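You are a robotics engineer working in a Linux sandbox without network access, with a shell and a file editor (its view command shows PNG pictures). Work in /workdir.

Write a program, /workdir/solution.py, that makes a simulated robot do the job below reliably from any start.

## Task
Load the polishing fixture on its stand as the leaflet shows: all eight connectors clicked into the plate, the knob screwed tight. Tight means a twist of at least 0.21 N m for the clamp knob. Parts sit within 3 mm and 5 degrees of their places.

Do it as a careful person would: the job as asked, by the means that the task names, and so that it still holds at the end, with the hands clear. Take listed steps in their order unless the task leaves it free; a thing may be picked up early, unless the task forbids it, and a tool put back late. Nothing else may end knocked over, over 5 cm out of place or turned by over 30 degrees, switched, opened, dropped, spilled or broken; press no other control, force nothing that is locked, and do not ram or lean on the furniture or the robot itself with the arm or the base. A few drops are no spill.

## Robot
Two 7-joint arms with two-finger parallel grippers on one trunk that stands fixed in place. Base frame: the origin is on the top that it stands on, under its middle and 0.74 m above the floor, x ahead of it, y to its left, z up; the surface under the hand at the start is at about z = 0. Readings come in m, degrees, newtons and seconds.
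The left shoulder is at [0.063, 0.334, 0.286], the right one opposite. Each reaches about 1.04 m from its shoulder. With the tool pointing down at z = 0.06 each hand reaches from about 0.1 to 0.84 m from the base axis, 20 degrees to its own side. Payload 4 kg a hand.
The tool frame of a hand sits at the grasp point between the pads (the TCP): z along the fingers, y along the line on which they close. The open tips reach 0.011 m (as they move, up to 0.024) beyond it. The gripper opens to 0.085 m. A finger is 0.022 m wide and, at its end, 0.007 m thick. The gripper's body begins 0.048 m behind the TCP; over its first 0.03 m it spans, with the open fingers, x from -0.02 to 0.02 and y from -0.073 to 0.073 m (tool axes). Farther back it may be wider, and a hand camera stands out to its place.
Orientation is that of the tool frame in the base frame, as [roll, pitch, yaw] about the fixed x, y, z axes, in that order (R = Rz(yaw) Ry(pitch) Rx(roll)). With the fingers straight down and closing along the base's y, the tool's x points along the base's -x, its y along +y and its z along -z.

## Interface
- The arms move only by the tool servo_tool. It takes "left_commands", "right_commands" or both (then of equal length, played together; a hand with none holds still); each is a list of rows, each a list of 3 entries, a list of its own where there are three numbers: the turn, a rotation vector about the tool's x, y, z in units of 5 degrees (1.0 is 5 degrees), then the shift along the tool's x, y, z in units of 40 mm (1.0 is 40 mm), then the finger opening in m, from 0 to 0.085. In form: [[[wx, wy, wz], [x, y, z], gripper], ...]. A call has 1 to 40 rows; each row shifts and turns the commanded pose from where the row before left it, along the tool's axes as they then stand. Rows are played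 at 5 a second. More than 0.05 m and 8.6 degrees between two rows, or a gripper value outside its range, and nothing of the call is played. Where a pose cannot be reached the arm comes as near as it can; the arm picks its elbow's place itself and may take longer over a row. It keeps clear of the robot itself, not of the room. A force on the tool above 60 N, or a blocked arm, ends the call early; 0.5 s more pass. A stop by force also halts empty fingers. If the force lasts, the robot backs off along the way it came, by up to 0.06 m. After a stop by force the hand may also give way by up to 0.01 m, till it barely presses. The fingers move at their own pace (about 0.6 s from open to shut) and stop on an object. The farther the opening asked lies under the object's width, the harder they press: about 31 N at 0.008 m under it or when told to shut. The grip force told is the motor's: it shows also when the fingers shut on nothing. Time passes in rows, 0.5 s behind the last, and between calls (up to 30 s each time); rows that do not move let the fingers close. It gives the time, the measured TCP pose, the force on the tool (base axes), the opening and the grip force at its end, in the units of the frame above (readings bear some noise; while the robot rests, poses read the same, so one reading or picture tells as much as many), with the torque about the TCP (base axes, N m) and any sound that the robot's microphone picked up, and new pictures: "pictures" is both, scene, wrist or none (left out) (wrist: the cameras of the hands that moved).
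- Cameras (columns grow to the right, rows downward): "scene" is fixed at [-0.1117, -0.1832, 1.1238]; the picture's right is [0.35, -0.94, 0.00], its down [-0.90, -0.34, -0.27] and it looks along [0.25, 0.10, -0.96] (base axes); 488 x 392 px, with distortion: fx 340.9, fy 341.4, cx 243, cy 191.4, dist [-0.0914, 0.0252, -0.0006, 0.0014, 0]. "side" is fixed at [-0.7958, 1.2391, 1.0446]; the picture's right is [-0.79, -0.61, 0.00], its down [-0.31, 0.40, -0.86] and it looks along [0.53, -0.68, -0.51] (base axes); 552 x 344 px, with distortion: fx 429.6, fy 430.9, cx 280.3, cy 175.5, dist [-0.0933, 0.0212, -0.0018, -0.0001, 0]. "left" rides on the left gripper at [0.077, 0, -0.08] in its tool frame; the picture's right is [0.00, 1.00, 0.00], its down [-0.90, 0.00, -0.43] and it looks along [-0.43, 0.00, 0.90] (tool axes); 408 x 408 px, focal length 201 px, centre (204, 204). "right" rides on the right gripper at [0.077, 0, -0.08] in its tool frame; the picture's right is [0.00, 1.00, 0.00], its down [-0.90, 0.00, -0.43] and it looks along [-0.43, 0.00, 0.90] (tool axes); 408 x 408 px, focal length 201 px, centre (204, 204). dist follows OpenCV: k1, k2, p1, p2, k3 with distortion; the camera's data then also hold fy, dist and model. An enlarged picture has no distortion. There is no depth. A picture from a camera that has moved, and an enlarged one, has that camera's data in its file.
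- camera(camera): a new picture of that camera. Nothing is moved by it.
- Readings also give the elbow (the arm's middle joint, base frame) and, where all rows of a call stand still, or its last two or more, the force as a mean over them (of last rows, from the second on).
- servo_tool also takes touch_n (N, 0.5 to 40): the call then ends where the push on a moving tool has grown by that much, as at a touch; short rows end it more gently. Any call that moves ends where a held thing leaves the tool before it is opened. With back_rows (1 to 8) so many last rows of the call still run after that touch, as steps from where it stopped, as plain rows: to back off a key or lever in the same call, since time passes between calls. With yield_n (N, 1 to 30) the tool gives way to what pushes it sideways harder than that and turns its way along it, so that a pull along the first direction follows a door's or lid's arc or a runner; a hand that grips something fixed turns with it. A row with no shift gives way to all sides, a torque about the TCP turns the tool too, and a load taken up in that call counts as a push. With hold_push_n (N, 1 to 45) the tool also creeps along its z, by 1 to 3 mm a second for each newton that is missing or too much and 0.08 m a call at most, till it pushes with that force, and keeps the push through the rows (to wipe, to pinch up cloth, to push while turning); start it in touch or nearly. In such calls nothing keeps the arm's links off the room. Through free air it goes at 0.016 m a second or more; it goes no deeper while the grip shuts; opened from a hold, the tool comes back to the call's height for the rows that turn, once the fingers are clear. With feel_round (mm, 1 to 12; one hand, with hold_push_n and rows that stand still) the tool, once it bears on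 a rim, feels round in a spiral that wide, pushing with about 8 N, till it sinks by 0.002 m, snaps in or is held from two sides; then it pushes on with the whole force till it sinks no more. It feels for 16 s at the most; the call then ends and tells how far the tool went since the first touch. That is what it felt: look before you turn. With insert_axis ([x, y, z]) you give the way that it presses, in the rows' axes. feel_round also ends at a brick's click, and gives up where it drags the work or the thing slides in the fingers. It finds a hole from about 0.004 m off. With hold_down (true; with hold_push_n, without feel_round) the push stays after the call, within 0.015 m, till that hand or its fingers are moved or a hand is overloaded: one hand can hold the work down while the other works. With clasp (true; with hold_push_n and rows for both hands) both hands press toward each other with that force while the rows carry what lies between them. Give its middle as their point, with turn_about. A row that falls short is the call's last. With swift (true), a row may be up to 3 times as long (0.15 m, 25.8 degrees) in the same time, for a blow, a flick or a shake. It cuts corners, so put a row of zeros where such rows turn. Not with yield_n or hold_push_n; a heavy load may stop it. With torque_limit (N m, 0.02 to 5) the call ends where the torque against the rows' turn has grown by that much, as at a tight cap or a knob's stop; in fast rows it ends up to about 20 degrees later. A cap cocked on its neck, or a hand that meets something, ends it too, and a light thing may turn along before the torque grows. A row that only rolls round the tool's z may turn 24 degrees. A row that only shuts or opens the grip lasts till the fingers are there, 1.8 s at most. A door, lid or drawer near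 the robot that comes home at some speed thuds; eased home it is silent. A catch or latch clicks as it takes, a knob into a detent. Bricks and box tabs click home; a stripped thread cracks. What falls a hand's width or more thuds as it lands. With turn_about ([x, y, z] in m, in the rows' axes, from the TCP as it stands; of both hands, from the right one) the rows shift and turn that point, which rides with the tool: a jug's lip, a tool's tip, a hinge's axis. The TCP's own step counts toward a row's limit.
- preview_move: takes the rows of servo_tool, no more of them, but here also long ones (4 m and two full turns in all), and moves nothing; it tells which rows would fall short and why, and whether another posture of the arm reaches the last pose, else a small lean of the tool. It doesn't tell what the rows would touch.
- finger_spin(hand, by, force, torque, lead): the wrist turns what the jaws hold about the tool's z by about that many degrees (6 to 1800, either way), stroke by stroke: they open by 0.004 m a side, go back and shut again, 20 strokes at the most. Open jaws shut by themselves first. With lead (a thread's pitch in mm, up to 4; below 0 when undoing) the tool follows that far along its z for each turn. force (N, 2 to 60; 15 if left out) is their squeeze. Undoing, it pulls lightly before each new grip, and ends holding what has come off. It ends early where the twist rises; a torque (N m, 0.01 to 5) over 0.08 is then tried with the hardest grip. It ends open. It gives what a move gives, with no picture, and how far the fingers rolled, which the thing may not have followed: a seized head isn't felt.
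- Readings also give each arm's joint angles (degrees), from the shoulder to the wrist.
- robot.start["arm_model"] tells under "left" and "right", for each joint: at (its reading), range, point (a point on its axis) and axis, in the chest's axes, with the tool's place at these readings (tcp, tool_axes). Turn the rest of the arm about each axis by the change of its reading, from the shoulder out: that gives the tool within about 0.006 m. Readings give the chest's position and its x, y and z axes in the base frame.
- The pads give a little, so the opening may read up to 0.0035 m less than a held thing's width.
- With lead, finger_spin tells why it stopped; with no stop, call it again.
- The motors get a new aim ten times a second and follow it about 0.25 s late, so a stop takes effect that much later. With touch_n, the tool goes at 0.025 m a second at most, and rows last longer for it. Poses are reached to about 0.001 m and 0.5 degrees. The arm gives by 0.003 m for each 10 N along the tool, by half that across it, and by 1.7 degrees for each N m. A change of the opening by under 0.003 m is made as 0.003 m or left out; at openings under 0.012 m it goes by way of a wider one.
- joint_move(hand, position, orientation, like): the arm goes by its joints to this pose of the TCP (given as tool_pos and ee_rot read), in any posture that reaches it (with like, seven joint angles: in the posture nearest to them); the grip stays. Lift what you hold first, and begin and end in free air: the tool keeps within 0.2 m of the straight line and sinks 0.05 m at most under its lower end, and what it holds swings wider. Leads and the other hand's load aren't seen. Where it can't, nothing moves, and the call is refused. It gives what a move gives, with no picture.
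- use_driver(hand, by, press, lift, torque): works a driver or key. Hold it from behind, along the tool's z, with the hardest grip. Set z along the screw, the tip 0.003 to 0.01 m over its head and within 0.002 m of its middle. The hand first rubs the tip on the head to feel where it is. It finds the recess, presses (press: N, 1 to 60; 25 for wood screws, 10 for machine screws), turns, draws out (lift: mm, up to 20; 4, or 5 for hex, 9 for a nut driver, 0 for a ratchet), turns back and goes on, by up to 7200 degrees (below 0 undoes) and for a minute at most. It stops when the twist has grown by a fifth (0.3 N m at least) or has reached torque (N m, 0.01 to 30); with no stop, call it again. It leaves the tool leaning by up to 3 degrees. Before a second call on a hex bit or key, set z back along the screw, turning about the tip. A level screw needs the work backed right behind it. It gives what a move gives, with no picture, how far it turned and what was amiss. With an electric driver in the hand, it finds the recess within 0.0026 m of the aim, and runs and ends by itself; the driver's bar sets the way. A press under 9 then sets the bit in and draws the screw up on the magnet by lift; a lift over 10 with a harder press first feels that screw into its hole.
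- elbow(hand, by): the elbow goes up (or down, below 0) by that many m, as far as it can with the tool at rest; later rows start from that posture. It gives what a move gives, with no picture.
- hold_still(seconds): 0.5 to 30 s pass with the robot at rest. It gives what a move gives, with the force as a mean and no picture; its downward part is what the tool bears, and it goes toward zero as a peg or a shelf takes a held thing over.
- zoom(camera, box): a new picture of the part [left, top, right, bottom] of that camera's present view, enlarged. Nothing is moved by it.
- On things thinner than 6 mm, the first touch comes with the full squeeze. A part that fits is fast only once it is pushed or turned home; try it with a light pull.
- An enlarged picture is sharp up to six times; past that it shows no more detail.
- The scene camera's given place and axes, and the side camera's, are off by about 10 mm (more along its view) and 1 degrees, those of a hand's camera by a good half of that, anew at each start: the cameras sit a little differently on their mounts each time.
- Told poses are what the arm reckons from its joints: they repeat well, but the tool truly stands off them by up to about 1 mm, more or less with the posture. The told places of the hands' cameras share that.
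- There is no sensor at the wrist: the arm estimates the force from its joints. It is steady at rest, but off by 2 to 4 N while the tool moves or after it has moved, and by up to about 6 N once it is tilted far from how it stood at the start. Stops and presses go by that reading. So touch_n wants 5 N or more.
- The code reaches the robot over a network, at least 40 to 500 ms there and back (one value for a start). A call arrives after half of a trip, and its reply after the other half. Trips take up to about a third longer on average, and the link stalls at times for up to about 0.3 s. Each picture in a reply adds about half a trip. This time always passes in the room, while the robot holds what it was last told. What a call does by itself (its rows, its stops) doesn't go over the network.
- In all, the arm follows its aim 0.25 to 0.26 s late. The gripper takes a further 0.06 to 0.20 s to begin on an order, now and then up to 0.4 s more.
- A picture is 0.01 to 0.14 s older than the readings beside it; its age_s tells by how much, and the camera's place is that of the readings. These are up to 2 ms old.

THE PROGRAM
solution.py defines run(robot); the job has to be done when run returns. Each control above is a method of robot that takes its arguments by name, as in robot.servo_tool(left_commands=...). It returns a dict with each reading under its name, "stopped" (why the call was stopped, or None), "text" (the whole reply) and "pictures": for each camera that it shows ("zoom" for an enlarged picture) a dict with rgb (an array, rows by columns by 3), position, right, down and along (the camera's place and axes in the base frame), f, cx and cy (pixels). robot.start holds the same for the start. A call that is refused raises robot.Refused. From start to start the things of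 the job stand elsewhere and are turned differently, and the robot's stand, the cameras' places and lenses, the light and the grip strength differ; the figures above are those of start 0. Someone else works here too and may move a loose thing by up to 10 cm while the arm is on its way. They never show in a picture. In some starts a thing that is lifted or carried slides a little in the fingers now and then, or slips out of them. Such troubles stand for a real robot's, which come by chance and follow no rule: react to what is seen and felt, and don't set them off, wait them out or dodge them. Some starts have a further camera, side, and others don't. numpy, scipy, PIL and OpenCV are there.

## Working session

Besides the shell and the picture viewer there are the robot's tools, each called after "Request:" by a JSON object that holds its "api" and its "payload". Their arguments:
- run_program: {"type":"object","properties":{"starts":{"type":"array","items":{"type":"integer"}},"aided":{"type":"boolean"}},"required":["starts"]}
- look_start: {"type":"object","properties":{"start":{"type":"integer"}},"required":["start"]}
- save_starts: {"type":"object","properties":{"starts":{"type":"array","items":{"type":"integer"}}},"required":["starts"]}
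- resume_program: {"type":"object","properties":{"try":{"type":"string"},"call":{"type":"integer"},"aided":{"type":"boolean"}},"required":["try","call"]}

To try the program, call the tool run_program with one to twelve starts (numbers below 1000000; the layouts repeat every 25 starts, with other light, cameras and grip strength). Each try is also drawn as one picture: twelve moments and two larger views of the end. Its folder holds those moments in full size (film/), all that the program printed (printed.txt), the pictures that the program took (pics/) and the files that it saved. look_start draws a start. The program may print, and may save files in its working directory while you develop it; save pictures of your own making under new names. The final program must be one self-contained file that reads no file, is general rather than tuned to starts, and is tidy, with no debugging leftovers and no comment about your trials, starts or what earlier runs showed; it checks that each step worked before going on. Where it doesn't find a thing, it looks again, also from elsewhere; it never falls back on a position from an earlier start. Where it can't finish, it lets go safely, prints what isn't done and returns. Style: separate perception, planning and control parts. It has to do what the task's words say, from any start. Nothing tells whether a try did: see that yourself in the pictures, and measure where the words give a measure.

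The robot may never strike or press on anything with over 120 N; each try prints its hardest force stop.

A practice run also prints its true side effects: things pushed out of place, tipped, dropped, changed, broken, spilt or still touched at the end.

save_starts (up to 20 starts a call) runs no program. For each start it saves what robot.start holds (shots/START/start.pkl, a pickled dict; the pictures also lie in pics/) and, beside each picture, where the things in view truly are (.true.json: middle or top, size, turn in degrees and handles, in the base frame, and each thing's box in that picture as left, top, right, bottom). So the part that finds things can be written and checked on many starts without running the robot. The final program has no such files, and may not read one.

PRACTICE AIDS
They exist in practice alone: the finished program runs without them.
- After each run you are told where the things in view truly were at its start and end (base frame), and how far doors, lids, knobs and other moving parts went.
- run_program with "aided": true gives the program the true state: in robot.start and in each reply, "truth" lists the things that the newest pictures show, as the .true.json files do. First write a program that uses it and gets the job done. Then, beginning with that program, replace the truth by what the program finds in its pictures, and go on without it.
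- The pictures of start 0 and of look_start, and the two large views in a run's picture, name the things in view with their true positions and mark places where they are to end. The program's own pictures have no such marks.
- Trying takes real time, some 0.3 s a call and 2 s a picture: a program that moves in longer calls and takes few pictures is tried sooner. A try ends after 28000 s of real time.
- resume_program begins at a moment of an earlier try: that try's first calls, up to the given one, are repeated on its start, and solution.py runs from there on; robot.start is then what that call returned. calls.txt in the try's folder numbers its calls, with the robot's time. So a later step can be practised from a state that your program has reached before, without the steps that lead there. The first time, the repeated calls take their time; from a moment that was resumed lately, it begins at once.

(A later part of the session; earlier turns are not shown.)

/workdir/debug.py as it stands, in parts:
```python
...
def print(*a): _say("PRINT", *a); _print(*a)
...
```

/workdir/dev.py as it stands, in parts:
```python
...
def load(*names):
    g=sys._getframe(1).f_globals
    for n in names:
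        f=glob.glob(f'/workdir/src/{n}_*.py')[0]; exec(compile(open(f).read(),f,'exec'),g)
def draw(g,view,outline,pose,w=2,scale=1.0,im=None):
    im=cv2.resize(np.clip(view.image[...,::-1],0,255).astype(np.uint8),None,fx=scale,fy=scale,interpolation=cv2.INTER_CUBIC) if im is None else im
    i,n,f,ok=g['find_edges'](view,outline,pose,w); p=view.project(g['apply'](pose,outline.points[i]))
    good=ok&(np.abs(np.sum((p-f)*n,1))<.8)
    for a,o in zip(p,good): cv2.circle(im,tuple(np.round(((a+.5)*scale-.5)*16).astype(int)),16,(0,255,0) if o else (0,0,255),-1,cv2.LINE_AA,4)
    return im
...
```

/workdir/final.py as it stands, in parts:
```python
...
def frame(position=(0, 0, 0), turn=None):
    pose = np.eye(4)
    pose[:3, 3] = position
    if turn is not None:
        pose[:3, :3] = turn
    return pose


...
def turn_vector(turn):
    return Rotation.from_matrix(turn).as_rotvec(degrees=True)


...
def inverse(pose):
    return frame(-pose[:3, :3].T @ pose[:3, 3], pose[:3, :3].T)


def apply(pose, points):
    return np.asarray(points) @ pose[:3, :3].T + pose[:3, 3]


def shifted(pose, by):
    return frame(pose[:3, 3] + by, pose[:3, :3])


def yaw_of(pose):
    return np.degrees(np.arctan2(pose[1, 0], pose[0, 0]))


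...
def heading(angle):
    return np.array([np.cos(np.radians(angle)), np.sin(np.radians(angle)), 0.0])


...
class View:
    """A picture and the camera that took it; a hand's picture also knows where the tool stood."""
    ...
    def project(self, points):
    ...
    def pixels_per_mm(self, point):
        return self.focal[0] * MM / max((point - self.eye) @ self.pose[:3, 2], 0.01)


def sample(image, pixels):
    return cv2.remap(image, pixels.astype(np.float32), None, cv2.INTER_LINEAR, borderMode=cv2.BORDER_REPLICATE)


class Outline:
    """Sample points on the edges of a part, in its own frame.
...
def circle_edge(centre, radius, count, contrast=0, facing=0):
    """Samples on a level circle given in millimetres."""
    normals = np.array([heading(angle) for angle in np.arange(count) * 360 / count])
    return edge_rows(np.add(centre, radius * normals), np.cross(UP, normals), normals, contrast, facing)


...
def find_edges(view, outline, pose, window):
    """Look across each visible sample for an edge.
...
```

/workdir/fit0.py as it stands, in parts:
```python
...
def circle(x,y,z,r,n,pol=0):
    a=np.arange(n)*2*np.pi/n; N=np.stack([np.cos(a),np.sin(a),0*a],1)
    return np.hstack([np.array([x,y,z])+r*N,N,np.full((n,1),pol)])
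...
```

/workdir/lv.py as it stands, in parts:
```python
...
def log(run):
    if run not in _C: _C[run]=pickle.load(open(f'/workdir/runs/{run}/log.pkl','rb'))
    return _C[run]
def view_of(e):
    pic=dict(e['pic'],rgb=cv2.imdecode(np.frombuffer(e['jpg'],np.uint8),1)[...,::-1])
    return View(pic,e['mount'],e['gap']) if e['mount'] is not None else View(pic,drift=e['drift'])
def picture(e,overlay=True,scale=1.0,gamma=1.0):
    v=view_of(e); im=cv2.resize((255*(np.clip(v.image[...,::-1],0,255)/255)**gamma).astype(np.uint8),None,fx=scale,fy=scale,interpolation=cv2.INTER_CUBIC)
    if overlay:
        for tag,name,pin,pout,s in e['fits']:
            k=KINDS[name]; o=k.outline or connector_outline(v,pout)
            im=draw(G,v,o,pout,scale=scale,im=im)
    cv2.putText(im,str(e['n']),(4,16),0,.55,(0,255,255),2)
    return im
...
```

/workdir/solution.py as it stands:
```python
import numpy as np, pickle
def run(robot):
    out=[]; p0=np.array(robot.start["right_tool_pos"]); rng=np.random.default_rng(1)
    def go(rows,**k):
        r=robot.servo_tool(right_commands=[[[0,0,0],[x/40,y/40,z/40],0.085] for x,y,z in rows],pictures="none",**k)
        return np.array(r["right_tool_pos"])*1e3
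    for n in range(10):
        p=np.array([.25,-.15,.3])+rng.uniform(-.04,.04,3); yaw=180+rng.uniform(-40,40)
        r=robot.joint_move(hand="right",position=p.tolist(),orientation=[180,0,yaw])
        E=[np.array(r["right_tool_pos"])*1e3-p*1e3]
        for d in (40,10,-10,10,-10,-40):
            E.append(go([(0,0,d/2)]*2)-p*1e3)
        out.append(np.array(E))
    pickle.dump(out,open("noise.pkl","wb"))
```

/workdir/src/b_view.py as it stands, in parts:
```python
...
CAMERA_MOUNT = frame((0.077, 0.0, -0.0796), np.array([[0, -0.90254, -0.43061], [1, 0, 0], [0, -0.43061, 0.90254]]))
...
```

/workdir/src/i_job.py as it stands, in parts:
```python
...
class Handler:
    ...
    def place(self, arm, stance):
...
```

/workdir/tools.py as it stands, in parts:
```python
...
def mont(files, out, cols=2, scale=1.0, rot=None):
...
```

```bash
cd /workdir
cat > m18.py <<'EOF'
from lv import *
import matplotlib
EOF
python3 -c "import matplotlib" 2>&1 | tail -1
cat > m18.py <<'EOF'
from lv import *
# heights of the luminance edges along the front face of held connectors, under the grasp prior
for run,ns in (('012_start0',(29,35,41)),('012_start3',(29,35,41,47,53,59,65,71))):
    for n in ns:
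        for k in (n,n+1):
            e=log(run)[k-1]; v=view_of(e); 
            if k==n: place=inverse(v.tool)@e['fits'][0][2]
            pose=v.tool@place; eye=apply(inverse(pose),v.eye); side=round(np.arctan2(eye[1],eye[0])/np.pi*2)%4
            nrm=heading(90*side); half=(4.5,4)[side%2]; z=np.arange(-4,30,.05)
            P=nrm*half+z[:,None,None]*UP+np.linspace(-1.5,1.5,7)[None,:,None]*np.cross(UP,nrm)
            pr=sample(v.image,v.project(apply(pose,P*MM))).mean(1); s=np.linalg.norm(ndimage.gaussian_filter1d(pr,5,axis=0,order=1),axis=1)
            def pk(a,b): i=np.flatnonzero((z>a)&(z<b)); return z[i[s[i].argmax()]]
            print(run,k,side,f'bottom {pk(-3,4):.2f} shoulder {pk(22.3,29):.2f} len {pk(22.3,29)-pk(-3,4):.2f}',f'{v.pixels_per_mm(pose[:3,3]):.1f}',place[:3,3]/MM)
EOF
python3 m18.py
```

```text
ModuleNotFoundError: No module named 'matplotlib'
012_start0 29 0 bottom 1.95 shoulder 25.75 len 23.80 2.2 [-0.14 -0.29 39.78]
012_start0 30 0 bottom 1.60 shoulder 25.55 len 23.95 2.0 [-0.14 -0.29 39.78]
012_start0 35 0 bottom 1.20 shoulder 25.00 len 23.80 3.5 [-0.71 -0.5  40.5 ]
012_start0 36 0 bottom 1.15 shoulder 25.75 len 24.60 2.6 [-0.71 -0.5  40.5 ]
012_start0 41 3 bottom 1.60 shoulder 25.55 len 23.95 3.4 [-1.02  0.24 40.57]
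012_start0 42 3 bottom 1.60 shoulder 25.55 len 23.95 2.7 [-1.02  0.24 40.57]
012_start3 29 3 bottom 1.40 shoulder 25.25 len 23.85 3.4 [-0.75 -0.26 40.35]
012_start3 30 3 bottom 1.25 shoulder 25.40 len 24.15 2.6 [-0.75 -0.26 40.35]
012_start3 35 2 bottom 2.10 shoulder 22.35 len 20.25 2.2 [ 0.4   0.37 40.3 ]
012_start3 36 2 bottom 1.70 shoulder 23.25 len 21.55 2.1 [ 0.4   0.37 40.3 ]
012_start3 41 2 bottom 2.25 shoulder 26.00 len 23.75 3.4 [ 0.78  0.7  40.78]
012_start3 42 2 bottom 2.30 shoulder 25.95 len 23.65 2.6 [ 0.78  0.7  40.78]
012_start3 47 3 bottom 2.80 shoulder 26.35 len 23.55 3.4 [-0.1  -0.22 41.51]
012_start3 48 3 bottom 2.80 shoulder 26.45 len 23.65 2.6 [-0.1  -0.22 41.51]
012_start3 53 3 bottom 2.45 shoulder 26.20 len 23.75 2.2 [-1.25 -0.24 41.44]
012_start3 54 3 bottom 2.55 shoulder 24.85 len 22.30 2.0 [-1.25 -0.24 41.44]
012_start3 59 3 bottom 2.00 shoulder 24.60 len 22.60 2.2 [-1.35 -0.04 40.99]
012_start3 60 3 bottom 1.95 shoulder 26.10 len 24.15 2.0 [-1.35 -0.04 40.99]
012_start3 65 2 bottom 1.95 shoulder 26.10 len 24.15 2.7 [-10.82   0.56  41.53]
012_start3 66 2 bottom 2.15 shoulder 24.25 len 22.10 2.4 [-10.82   0.56  41.53]
012_start3 71 2 bottom 2.15 shoulder 25.65 len 23.50 3.6 [ 0.45  0.74 41.74]
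012_start3 72 2 bottom 1.95 shoulder 25.70 len 23.75 2.6 [ 0.45  0.74 41.74]
```

```bash
cd /workdir && cat > m19.py <<'EOF'
from lv import *
L=log('012_start3'); ims=[]
for n,box_ in ((94,(80,90,330,340)),(96,(120,230,300,410))):
    v=view_of(L[n-1]); im=v.image[box_[1]:box_[3],box_[0]:box_[2],::-1]; im=np.clip(im*3.2,0,255).astype(np.uint8)
    ims.append(cv2.resize(im,(700,700),interpolation=cv2.INTER_CUBIC))
mont(ims,'v/a.png',2)
EOF
python3 m19.py
```

```text
(no output)
```

View /workdir/v/a.png

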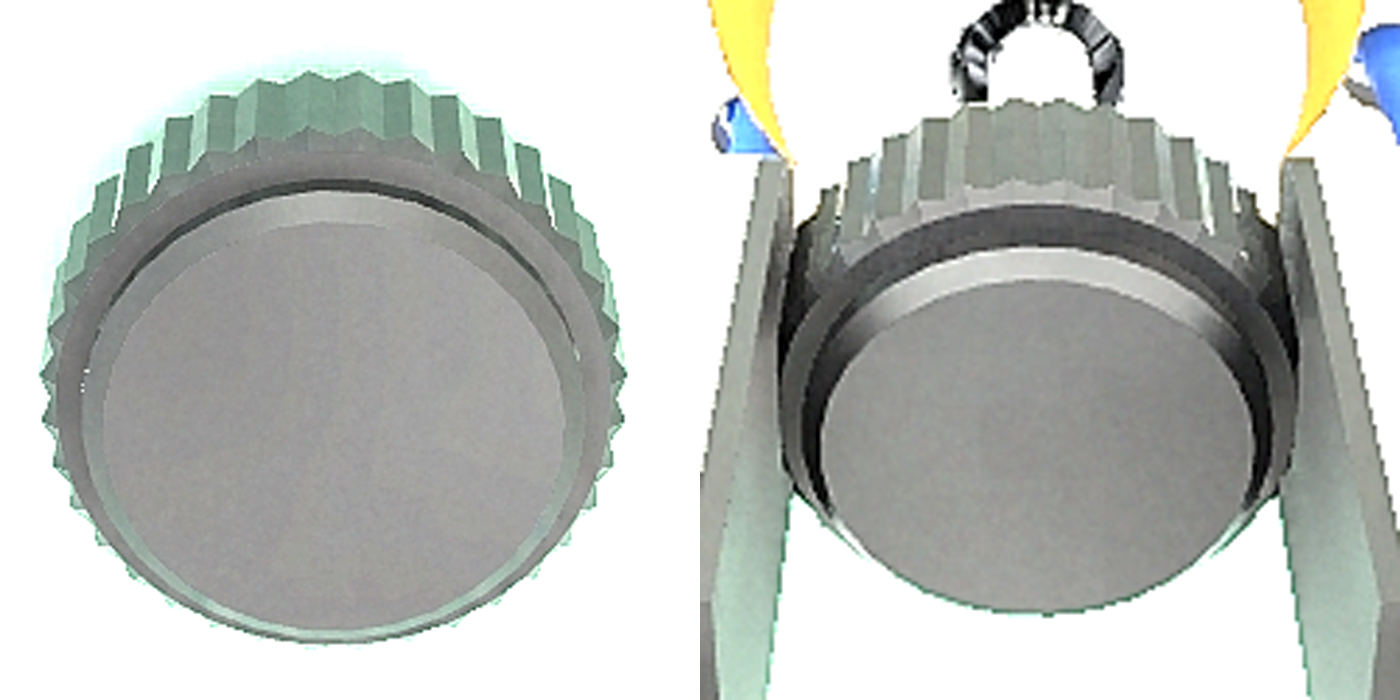

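```bash
cd /workdir && cat > m20.py <<'EOF'
from lv import *
ims=[]
for run,ns in (('012_start0',(29,35,41)),('012_start3',(29,35,41,47,53,59,65,71))):
    for n in ns:
        e=log(run)[n-2]; v=view_of(e); H=e['fits'][-1][3]
        slots=[H@frame((s+8*UP)*MM) for s in SLOT_SPOTS]; pose=min(slots,key=lambda p:np.linalg.norm(apply(inverse(v.tool),p[:3,3])[:2]))
        eye=apply(inverse(pose),v.eye); side=round(np.arctan2(eye[1],eye[0])/np.pi*2)%4
        nrm=heading(90*side); half=(4.5,4)[side%2]; z=np.arange(-4,30,.05)
        P=nrm*half+z[:,None,None]*UP+np.linspace(-1.5,1.5,7)[None,:,None]*np.cross(UP,nrm)
        pr=sample(v.image,v.project(apply(pose,P*MM))).mean(1); s=np.linalg.norm(ndimage.gaussian_filter1d(pr,5,axis=0,order=1),axis=1)
        def pk(a,b): i=np.flatnonzero((z>a)&(z<b)); return z[i[s[i].argmax()]]
        print(run,n-1,side,f'shoulder {pk(23,28):.2f}',f'{v.pixels_per_mm(pose[:3,3]):.1f}',H[2,3]/MM, e['fits'][-1][4])
        if n in (29,35):
            im=picture(e,True,3,.7); c=(v.project(apply(pose,[0,0,.02]))*3).astype(int)
            for p in v.project(apply(pose,np.vstack([CONNECTOR_BODY,CONNECTOR_BOOT[-16:]])*MM)): cv2.circle(im,tuple(np.round(((p+.5)*3-.5)*16).astype(int)),16,(0,255,255),-1,cv2.LINE_AA,4)
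            ims.append(cv2.getRectSubPix(im,(340,520),(float(c[0]),float(c[1]))))
mont(ims,'v/a.png',4)
EOF
python3 m20.py
```

```text
012_start0 28 0 shoulder 25.90 2.7 0.13438782514842842 0.8064516129032258
012_start0 34 0 shoulder 23.05 2.3 -0.1334805426606933 0.8969072164948454
012_start0 40 3 shoulder 26.35 1.8 -0.35259264049209754 0.9285714285714286
012_start3 28 3 shoulder 26.45 1.8 -0.48987672228848617 0.8482142857142857
012_start3 34 2 shoulder 23.45 2.3 -0.3438996757309298 0.8585858585858586
012_start3 40 2 shoulder 23.05 2.6 -0.18748936517618717 0.8172043010752689
012_start3 46 3 shoulder 26.50 1.8 -0.4047035263702954 0.9642857142857143
012_start3 52 3 shoulder 26.20 1.8 -0.4017000760381776 0.8392857142857143
012_start3 58 3 shoulder 26.00 1.8 -0.44938162964033623 0.9017857142857143
012_start3 64 2 shoulder 25.60 2.2 -0.22755157655621402 0.8947368421052632
012_start3 70 2 shoulder 24.20 2.6 0.45535676730039276 0.9247311827956989
```

View /workdir/v/a.png

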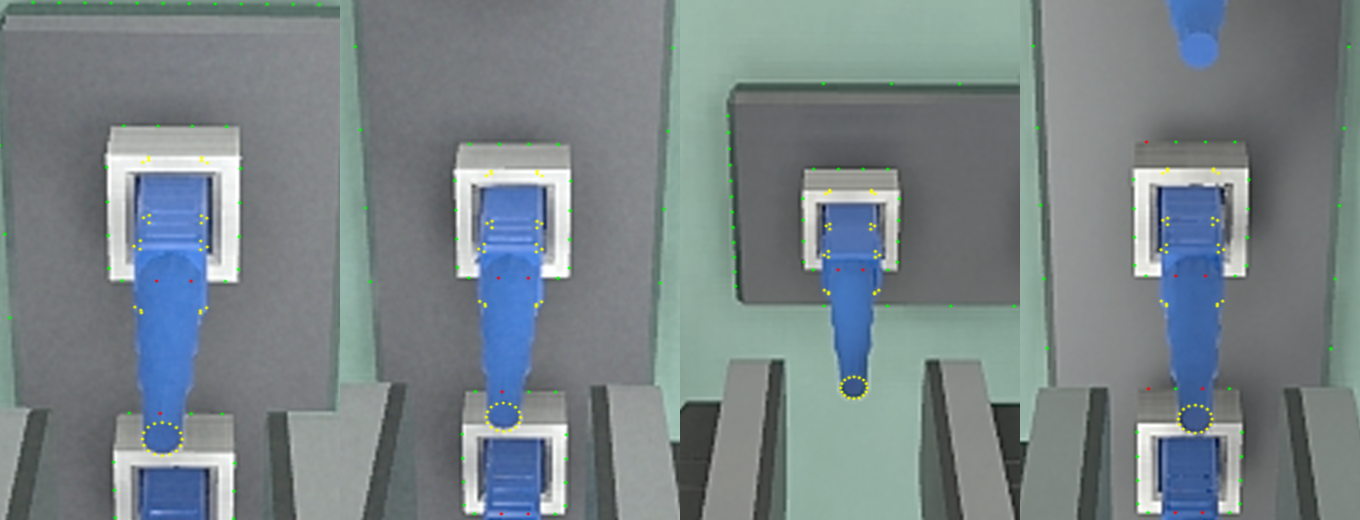

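```bash
cd /workdir && cat > m21.py <<'EOF'
from lv import *
from scipy.optimize import least_squares
L=log('012_start3'); V=[view_of(L[n-1]) for n in (93,94,95,96)]
P=L[93]['fits'][-1][3].copy(); P[2,3]=-0.0003
place=inverse(V[2].tool)@L[94]['fits'][0][2]; place[2,3]-=0.0003
print(place[:3,3]/MM)
G0=V[2].tool@place
def poses(d):
    D=frame((d[0]*MM,d[1]*MM,0)); Pq=D@P
    T=P@inverse(place); pl=inverse(T)@Pq; pl[1,3]+=d[2]*MM; pl[0,3]+=d[3]*MM
    return [shifted(Pq,(d[4]*MM,d[5]*MM,0)),Pq,V[2].tool@pl,V[3].tool@pl]
names=['top','cap','foot','flange','skirt']
def make(p): return Outline(circle_edge((0,0,p[1]),p[0],60,0,0),circle_edge((0,0,p[3]),p[2],60,0,0),circle_edge((0,0,p[5]),p[4],60,0,1),circle_edge((0,0,p[7]),p[6],60,1,1))
p=np.array([12.4,18,13.6,16.8,13.6,14,15.55,1.5]); d=np.zeros(6)
for w in (3,2.5,2,2,2):
    E=[find_edges(v,make(p),q,w) for v,q in zip(V,poses(d))]
    def res(x):
        o=make(x[:8]); return np.concatenate([np.sum((v.project(apply(q,o.points[i]))-f)*n,1)[ok] for v,q,(i,n,f,ok) in zip(V,poses(x[8:]),E)]+[x[11:]/.2,[(x[1]-18)/.05]])
    r=least_squares(res,np.r_[p,d],loss='cauchy',f_scale=.5,max_nfev=10); p,d=r.x[:8],r.x[8:]
    print(p,d,np.median(np.abs(r.fun)))
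ims=[]
for v,q in zip(V,poses(d)):
    im=cv2.resize(np.clip(v.image[...,::-1]*2.5,0,255).astype(np.uint8),None,fx=3,fy=3,interpolation=cv2.INTER_CUBIC)
    im=draw(G,v,make(p),q,scale=3,im=im); c=v.project(apply(q,[0,0,.009]))*3; ims.append(cv2.getRectSubPix(im,(660,660),tuple(map(float,c))))
mont(ims[1::2],'v/a.png',2)
EOF
python3 m21.py
```

```text
[-0.44 -0.2  26.09]
[12.26 18.05 13.66 16.49 14.56 22.7  15.98  2.75] [-0.15 -0.32  0.17  0.78  0.13 -0.11] 0.45501902570828845
[12.33 17.15 13.56 15.91 14.72 21.61 15.68  0.31] [-0.41 -0.74  0.22  0.52  0.21 -0.03] 0.16009541625462176
[12.33 17.2  13.55 15.97 14.7  21.41 15.65  0.14] [-0.4  -0.72  0.22  0.54  0.19 -0.04] 0.11905514445297243
[12.33 17.19 13.54 15.96 14.65 20.75 15.65  0.08] [-0.41 -0.72  0.22  0.54  0.2  -0.04] 0.1276866362438167
[12.33 17.19 13.55 15.95 14.59 20.25 15.63 -0.04] [-0.41 -0.73  0.22  0.54  0.2  -0.04] 0.1320309406281423
```

View /workdir/v/a.png

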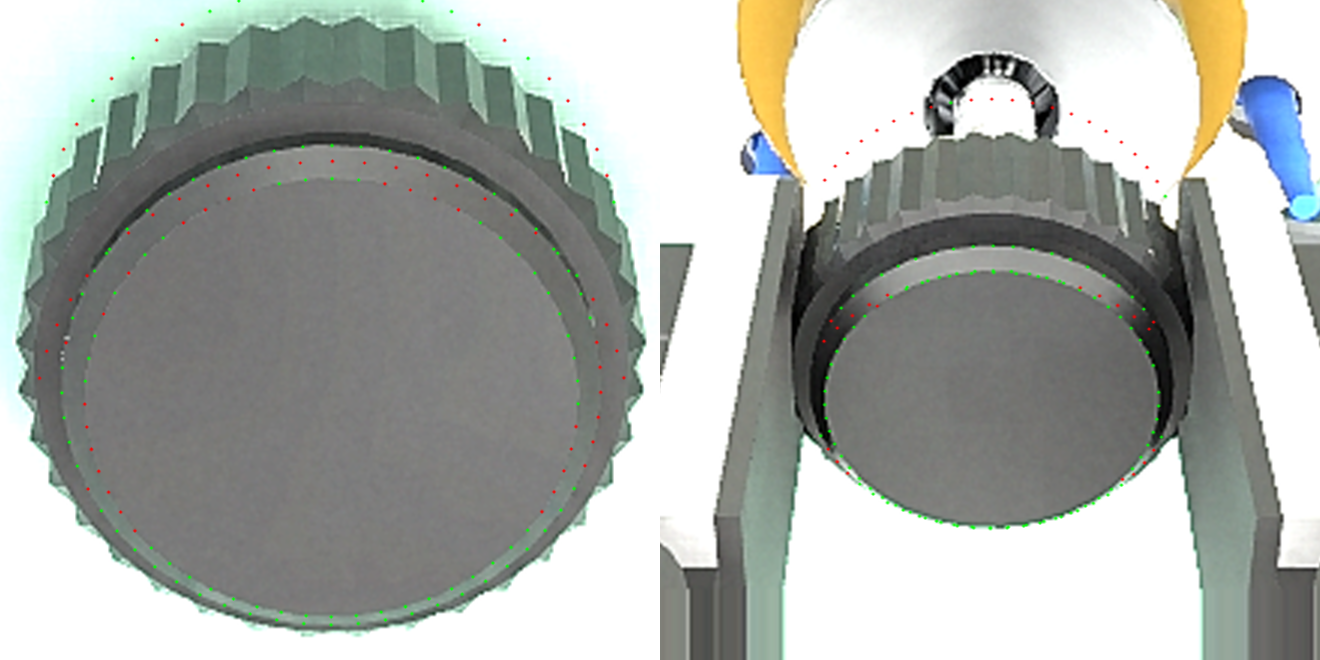

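```bash
cd /workdir && sed -i 's/^p=np.array.*/p=np.array([12.33,18,13.55,16.8,13.55,14.3,15.55,4.5]); d=np.array([.1,.1,.2,.2,0,0.])/; s#\[(x\[1\]-18)/.05\]#np.full(30,(x[1]-18)/.2)#; s/for w in (3,2.5,2,2,2)/for w in (4,3,2.5,2,2,2)/' m21.py && python3 m21.py
```

```text
[-0.44 -0.2  26.09]
[12.25 17.99 13.48 16.73 13.37 14.63 15.79  6.15] [-0.19 -0.37  0.2   0.82  0.15 -0.11] 0.267228742198487
[12.26 17.99 13.47 16.76 13.47 15.13 15.97  6.76] [-0.2  -0.36  0.21  0.84  0.14 -0.13] 0.17609508595074633
[12.26 17.99 13.47 16.77 13.53 15.31 15.95  6.75] [-0.2  -0.36  0.21  0.84  0.13 -0.14] 0.14908148323045955
[12.25 17.99 13.47 16.76 13.56 15.39 15.94  6.75] [-0.2  -0.36  0.22  0.85  0.14 -0.15] 0.14784916591325675
[12.25 17.99 13.47 16.77 13.57 15.4  15.95  6.76] [-0.2  -0.36  0.21  0.85  0.13 -0.15] 0.14586580496101242
[12.25 17.99 13.47 16.77 13.57 15.41 15.95  6.76] [-0.2  -0.36  0.21  0.85  0.13 -0.15] 0.1459486443495486
```

View /workdir/v/a.png

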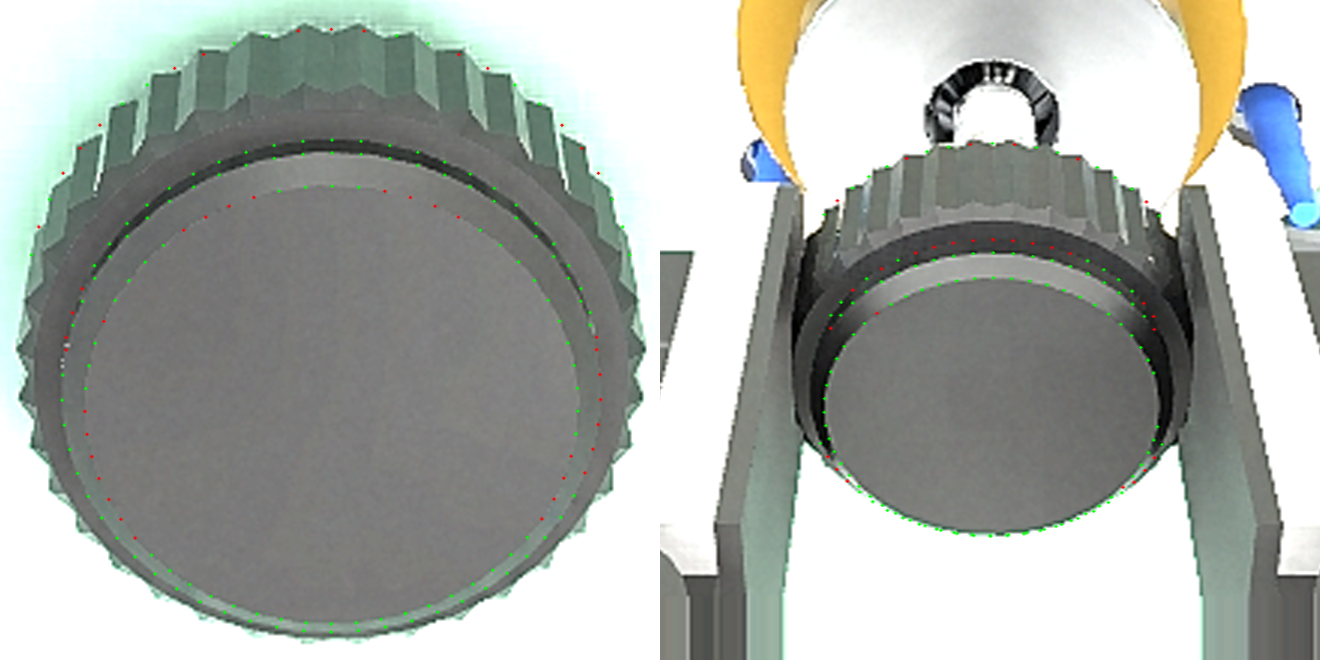

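```bash
cd /workdir && cat > m22.py <<'EOF'
from lv import *
E=[]
for s in range(20):
    st=pickle.load(open(f'shots/{s}/start.pkl','rb'))
    for side in ('left','right'):
        v=View(st['pictures'][side],CAMERA_MOUNT); T=frame(st[side+'_tool_pos'],Rotation.from_euler('xyz',st[side+'_ee_rot'],degrees=True).as_matrix())
        D=inverse(T)@v.tool; E.append(np.r_[D[:3,3]/MM,turn_vector(D[:3,:3]),v.focal[0]])
E=np.array(E); print(E.mean(0),E.std(0),np.abs(E).max(0))
EOF
python3 m22.py; grep -c . runs/012_start3/calls.txt; sed -n 57,62p runs/012_start3/calls.txt | cut -c1-200; grep -h "feel_round" runs/012_start*/debug.txt | cut -c150-620 | head -8
```

```text
[ -0.36  -0.08   0.1   -0.02   0.04  -0.   201.3 ] [0.44 0.52 0.39 0.07 0.05 0.05 0.  ] [  1.26   1.23   2.05   0.14   0.14   0.13 201.3 ]
325
57 70.2 s servo_tool
58 71.9 s joint_move
59 72.1 s zoom
60 72.5 s preview_move
61 74.4 s servo_tool
62 74.6 s zoom
.8  76.4] F[-1.2  0.5  9.9] g8.0  ['the right tool went since the first touch: [-0.0017, 0.0003, -0.0042]'] 
8  78.4] F[1.7 1.8 0.6] g8.0 stopped in row 2 (right hand): it sank and bears again, or is held from two sides; the commanded pose is now the measured one ['the right tool went since the first touch: [-0.0016, -0.0018, -0.006]', 'stopped in row 2 (right hand): it sank and bears again, or is held from two sides; the commanded pose is now the measured one'] 
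4  78.4] F[-0.9 -0.2  2.8] g8.7 stopped in row 2 (right hand): it sank and bears again, or is held from two sides; the commanded pose is now the measured one ['the right tool went since the first touch: [-0.0018, -0.0001, -0.0056]', 'stopped in row 2 (right hand): it sank and bears again, or is held from two sides; the commanded pose is now the measured one'] 
16.4  74.4] F[0.  0.3 0.6] g9.3 stopped in row 2 (right hand): it sank and bears again, or is held from two sides; the commanded pose is now the measured one ['the right tool went since the first touch: [-0.0017, -0.0021, -0.0057]', 'heard: snap', 'stopped in row 2 (right hand): it sank and bears again, or is held from two sides; the commanded pose is now the measured one'] 
```

```bash
cd /workdir && cat > m23.py <<'EOF'
from lv import *
import re
for run in ('012_start3',):
    last={}
    for l in open(f'runs/{run}/debug.txt'):
        m=re.match(r'\[(\d+) t\d+\]   (servo|joint) ([lr]) (\{.*?\})? \[([^\]]*)\]',l)
        if m: last[int(m[1])]=(m[2],m[3],np.array(m[5].split(),float))
    for e in log(run)[17:60]:
        if e['mount'] is None: continue
        ks=[k for k in last if k<e['call'] and last[k][1]==e['cam'][0]]
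        if not ks: continue
        k=max(ks); v=View(dict(e['pic'],rgb=np.zeros((4,4,3))),e['mount'])
        d=v.tool[:3,3]/MM-last[k][2]; print(e['n'],last[k][0],d,'tool axes',d@v.tool[:3,:3],round(yaw_of(v.tool)))
print(log(run)[30]['pic'])
for s in (0,1,2,25):
  try:
    st=pickle.load(open(f'shots/{s}/start.pkl','rb'))
    for side in ('left','right'):
        v=View(st['pictures'][side],CAMERA_MOUNT); print(s,side,v.tool[:3,3]/MM,np.array(st[side+'_tool_pos'])/MM,np.array(st['arm_model'][side]['tcp'])/MM+np.array(st['chest position'])/MM)
  except Exception as e: pass
EOF
python3 m23.py
```

```text
18 joint [ 0.43  0.02 -0.35] tool axes [-0.1   0.43  0.33] 90
19 joint [ 0.38  0.17 -0.52] tool axes [-0.02  0.38  0.55] 90
20 joint [0.67 0.15 0.01] tool axes [ 0.2   0.66 -0.01] 85
21 joint [0.67 0.16 0.  ] tool axes [ 0.21  0.66 -0.  ] 85
22 servo [ 0.74 -0.07  0.13] tool axes [-0.    0.75 -0.13] 85
23 joint [0.11 0.41 0.06] tool axes [ 0.22 -0.37 -0.06] 15
24 servo [ 0.45 -0.28  0.16] tool axes [ 0.37  0.39 -0.17] 14
25 servo [ 0.63 -0.14 -0.32] tool axes [0.58 0.29 0.32] 14
26 joint [ 0.66  0.44 -0.12] tool axes [ 0.67 -0.42  0.12] 2
27 joint [ 0.66  0.26 -0.12] tool axes [ 0.67 -0.24  0.12] 2
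28 servo [ 0.14 -0.12 -0.09] tool axes [0.14 0.13 0.09] 2
29 joint [ 0.45 -0.28 -0.43] tool axes [0.45 0.28 0.43] 0
30 servo [ 0.47 -0.3   0.08] tool axes [ 0.47  0.29 -0.07] 0
31 servo [ 0.49 -0.18 -0.6 ] tool axes [0.48 0.18 0.61] 0
32 joint [ 0.57  0.3  -0.08] tool axes [-0.28 -0.58  0.08] -88
33 joint [ 0.61  0.36 -0.11] tool axes [-0.34 -0.62  0.11] -88
34 servo [ 0.42 -0.25 -0.17] tool axes [ 0.26 -0.41  0.18] -88
35 joint [ 0.38  0.05 -0.35] tool axes [-0.05 -0.38  0.35] -90
36 servo [ 0.63  0.35 -0.41] tool axes [-0.36 -0.63  0.4 ] -90
37 servo [ 0.42 -0.12 -0.47] tool axes [ 0.1  -0.42  0.47] -90
38 joint [ 0.54 -0.44 -0.09] tool axes [ 0.46 -0.53  0.09] -88
39 joint [ 0.54 -0.36 -0.12] tool axes [ 0.38 -0.52  0.12] -88
40 servo [ 0.67  0.02 -0.61] tool axes [-0.   -0.67  0.61] -88
41 joint [ 0.63 -0.4   0.1 ] tool axes [ 0.4  -0.63 -0.1 ] -90
42 servo [ 0.75 -0.1   0.04] tool axes [ 0.1  -0.75 -0.03] -90
43 servo [ 0.47  0.16 -0.06] tool axes [-0.16 -0.47  0.05] -90
44 joint [ 0.49 -0.31  0.04] tool axes [ 0.48  0.33 -0.04] 2
45 joint [ 0.49 -0.32 -0.06] tool axes [0.48 0.33 0.06] 2
46 servo [ 0.61 -0.07  0.17] tool axes [ 0.61  0.09 -0.17] 2
47 joint [ 0.19 -0.23 -0.19] tool axes [0.19 0.23 0.19] 0
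48 servo [ 0.58 -0.16 -0.17] tool axes [0.58 0.16 0.18] 0
49 servo [ 0.38 -0.09 -0.29] tool axes [0.37 0.09 0.31] 0
50 joint [ 0.66  0.01 -0.17] tool axes [0.66 0.04 0.18] 4
51 joint [ 0.91  0.21 -0.22] tool axes [ 0.92 -0.15  0.22] 4
52 servo [ 0.79 -0.05 -0.23] tool axes [0.78 0.11 0.23] 4
53 joint [ 0.76 -0.26  0.04] tool axes [ 0.76  0.26 -0.04] 0
54 servo [ 0.5  -0.35  0.17] tool axes [ 0.51  0.34 -0.15] -1
55 servo [ 0.39 -0.12 -0.23] tool axes [0.39 0.11 0.24] -1
56 joint [ 0.44  0.01 -0.1 ] tool axes [0.44 0.02 0.1 ] 4
57 joint [ 0.51  0.19 -0.07] tool axes [ 0.52 -0.15  0.07] 4
58 servo [ 0.19 -0.05  0.05] tool axes [ 0.18  0.07 -0.05] 4
59 joint [ 0.56 -0.05 -0.15] tool axes [0.56 0.05 0.15] -1
60 servo [ 0.5  -0.13  0.21] tool axes [ 0.51  0.13 -0.2 ] 0
{'position': array([ 0.38, -0.02,  0.27]), 'right': array([-0.01, -1.  , -0.  ]), 'down': array([-0.91,  0.  ,  0.41]), 'along': array([-0.41,  0.  , -0.91]), 'f': 1207.9, 'cx': 198.0, 'cy': 240.0, 'age_s': 0.024}
0 left [461.     4.21 376.19] [460.4   4.1 376. ] [460.7   3.9 376. ]
0 right [ 351.69 -296.46  345.89] [ 351.2 -296.5  346.2] [ 351.4 -296.7  346.1]
1 left [359.11 114.94 355.51] [358.5 114.4 355.3] [358.6 114.2 355.6]
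1 right [ 498.84 -216.7   281.03] [ 498.4 -217.1  281.4] [ 498.7 -217.2  281.5]
2 left [452.32 -84.4  288.41] [452.  -83.7 288.2] [451.7 -83.7 288.4]
2 right [ 415.6  -470.32  358.  ] [ 415.3 -469.6  357.9] [ 415.  -469.8  358.1]
```

```bash
cd /workdir && cat src/a_geom.py src/b_view.py > solution.py && cat >> solution.py <<'EOF'
def run(robot):
    np.set_printoptions(precision=2,suppress=True,linewidth=200)
    rng=np.random.default_rng(1)
    def show(tag,r,name=None):
        s=f"{tag} {np.array(r.get('right_tool_pos',[0,0,0]))*1e3}"
        if name:
            p=r['pictures'][name]; v=View(p,CAMERA_MOUNT); s+=f" cam {v.tool[:3,3]*1e3} raw {list(p['position'])} {list(p['along'])}"
        print(s)
    for n in range(2):
        p=np.array([.25,-.15,.3])+rng.uniform(-.04,.04,3); yaw=180+rng.uniform(-40,40)
        show('joint',robot.joint_move(hand="right",position=p.tolist(),orientation=[180,0,yaw]))
        r=robot.camera(camera='right'); show('camera',r,'right')
        r=robot.zoom(camera='right',box=[100,100,200,200]); show('zoom',r,'zoom')
        show('servo',robot.servo_tool(right_commands=[[[0,0,0],[0,0,.5],.085]]*2,pictures='wrist'),'right')
        r=robot.zoom(camera='right',box=[100,100,200,200]); show('zoom',r,'zoom')
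    print(list(r))
EOF
```

```text
(no output)
```

Request:
{"api": "run_program", "payload": {"starts": [3]}}

```text
start 3: the program ran to its end; ended at 9 s after 10 calls; force stops 0; side effects: none; picture: runs/015_start3/film.png
truly, at the start (base frame, m): polishing plate middle [0.213, 0.188, 0.047], turned 156.0 degrees; boot guide middle [0.264, 0.451, 0.015], turned 110.0 degrees; large ring weight middle [0.281, -0.431, 0.007], turned 53.0 degrees; small ring weight middle [0.486, -0.26, 0.007], turned -78.0 degrees; cured connector middle [0.161, -0.05, 0.036], turned -86.0 degrees; cured connector middle [0.164, -0.092, 0.036], turned -86.0 degrees; cured connector middle [0.167, -0.134, 0.036], turned -86.0 degrees; cured connector middle [0.323, -0.126, 0.036], turned -88.0 degrees; cured connector middle [0.325, -0.168, 0.036], turned -88.0 degrees; cured connector middle [0.326, -0.21, 0.036], turned -88.0 degrees; cured connector middle [0.328, -0.252, 0.036], turned -88.0 degrees; clamp knob middle [0.339, 0.158, 0.009], turned -15.0 degrees; leaflet middle [0.492, 0.058, 0.133], turned -88.0 degrees; far connector holder middle [0.326, -0.189, 0.009], turned -88.0 degrees; near connector holder middle [0.166, -0.113, 0.009], turned -86.0 degrees
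truly, at the end (base frame, m): polishing plate middle [0.213, 0.188, 0.047], turned 156.0 degrees; boot guide middle [0.264, 0.451, 0.015], turned 110.0 degrees; large ring weight middle [0.281, -0.431, 0.007], turned 53.0 degrees; small ring weight middle [0.486, -0.26, 0.007], turned -78.0 degrees; cured connector middle [0.161, -0.05, 0.036], turned -86.0 degrees; cured connector middle [0.164, -0.092, 0.036], turned -86.0 degrees; cured connector middle [0.167, -0.134, 0.036], turned -86.0 degrees; cured connector middle [0.17, -0.176, 0.036], turned -86.0 degrees; cured connector middle [0.323, -0.126, 0.036], turned -88.0 degrees; cured connector middle [0.325, -0.168, 0.036], turned -88.0 degrees; cured connector middle [0.326, -0.21, 0.036], turned -88.0 degrees; cured connector middle [0.328, -0.252, 0.036], turned -88.0 degrees; clamp knob middle [0.339, 0.158, 0.009], turned -15.0 degrees; leaflet middle [0.492, 0.058, 0.133], turned -88.0 degrees; near connector holder middle [0.166, -0.113, 0.009], turned -86.0 degrees; far connector holder middle [0.326, -0.189, 0.009], turned -88.0 degrees
joint [ 250.1 -114.1  271.8]
camera [0. 0. 0.] cam [ 251.15 -114.07  271.49] raw [np.float64(0.1884), np.float64(-0.1592), np.float64(0.3508)] [np.float64(0.3526), np.float64(0.253), np.float64(-0.901)]
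zoom [0. 0. 0.] cam [ 251.3  -114.19  271.44] raw [np.float64(0.1886), np.float64(-0.1593), np.float64(0.3508)] [np.float64(0.3518), np.float64(0.253), np.float64(-0.9012)]
servo [ 251.1 -114.   231.3] cam [ 251.63 -114.1   231.22] raw [np.float64(0.189), np.float64(-0.1591), np.float64(0.3107)] [np.float64(0.3511), np.float64(0.2517), np.float64(-0.9019)]
zoom [0. 0. 0.] cam [ 251.17 -113.92  230.99] raw [np.float64(0.1885), np.float64(-0.159), np.float64(0.3104)] [np.float64(0.3515), np.float64(0.2527), np.float64(-0.9015)]
joint [ 234.8 -156.4  326.8]
camera [0. 0. 0.] cam [ 235.42 -156.25  325.93] raw [np.float64(0.159), np.float64(-0.1466), np.float64(0.4055)] [np.float64(0.4275), np.float64(-0.0544), np.float64(-0.9024)]
zoom [0. 0. 0.] cam [ 235.41 -156.23  325.81] raw [np.float64(0.159), np.float64(-0.1466), np.float64(0.4054)] [np.float64(0.4273), np.float64(-0.0545), np.float64(-0.9024)]
servo [ 234.5 -155.6  286.2] cam [ 235.12 -155.61  286.22] raw [np.float64(0.1588), np.float64(-0.146), np.float64(0.3659)] [np.float64(0.4262), np.float64(-0.0546), np.float64(-0.903)]
zoom [0. 0. 0.] cam [ 235.29 -155.71  286.39] raw [np.float64(0.1589), np.float64(-0.1461), np.float64(0.366)] [np.float64(0.4271), np.float64(-0.0542), np.float64(-0.9026)]
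['stopped', 'text', '4.08 times; it has an f, cx and cy of its own', 'pictures']
```

```bash
cd /workdir && cat runs/015_start3/printed.txt | cut -c1-330
```

```text
joint [ 250.1 -114.1  271.8]
camera [0. 0. 0.] cam [ 251.15 -114.07  271.49] raw [np.float64(0.1884), np.float64(-0.1592), np.float64(0.3508)] [np.float64(0.3526), np.float64(0.253), np.float64(-0.901)]
zoom [0. 0. 0.] cam [ 251.3  -114.19  271.44] raw [np.float64(0.1886), np.float64(-0.1593), np.float64(0.3508)] [np.float64(0.3518), np.float64(0.253), np.float64(-0.9012)]
servo [ 251.1 -114.   231.3] cam [ 251.63 -114.1   231.22] raw [np.float64(0.189), np.float64(-0.1591), np.float64(0.3107)] [np.float64(0.3511), np.float64(0.2517), np.float64(-0.9019)]
zoom [0. 0. 0.] cam [ 251.17 -113.92  230.99] raw [np.float64(0.1885), np.float64(-0.159), np.float64(0.3104)] [np.float64(0.3515), np.float64(0.2527), np.float64(-0.9015)]
joint [ 234.8 -156.4  326.8]
camera [0. 0. 0.] cam [ 235.42 -156.25  325.93] raw [np.float64(0.159), np.float64(-0.1466), np.float64(0.4055)] [np.float64(0.4275), np.float64(-0.0544), np.float64(-0.9024)]
zoom [0. 0. 0.] cam [ 235.41 -156.23  325.81] raw [np.float64(0.159), np.float64(-0.1466), np.float64(0.4054)] [np.float64(0.4273), np.float64(-0.0545), np.float64(-0.9024)]
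servo [ 234.5 -155.6  286.2] cam [ 235.12 -155.61  286.22] raw [np.float64(0.1588), np.float64(-0.146), np.float64(0.3659)] [np.float64(0.4262), np.float64(-0.0546), np.float64(-0.903)]
zoom [0. 0. 0.] cam [ 235.29 -155.71  286.39] raw [np.float64(0.1589), np.float64(-0.1461), np.float64(0.366)] [np.float64(0.4271), np.float64(-0.0542), np.float64(-0.9026)]
['stopped', 'text', '4.08 times; it has an f, cx and cy of its own', 'pictures']
```

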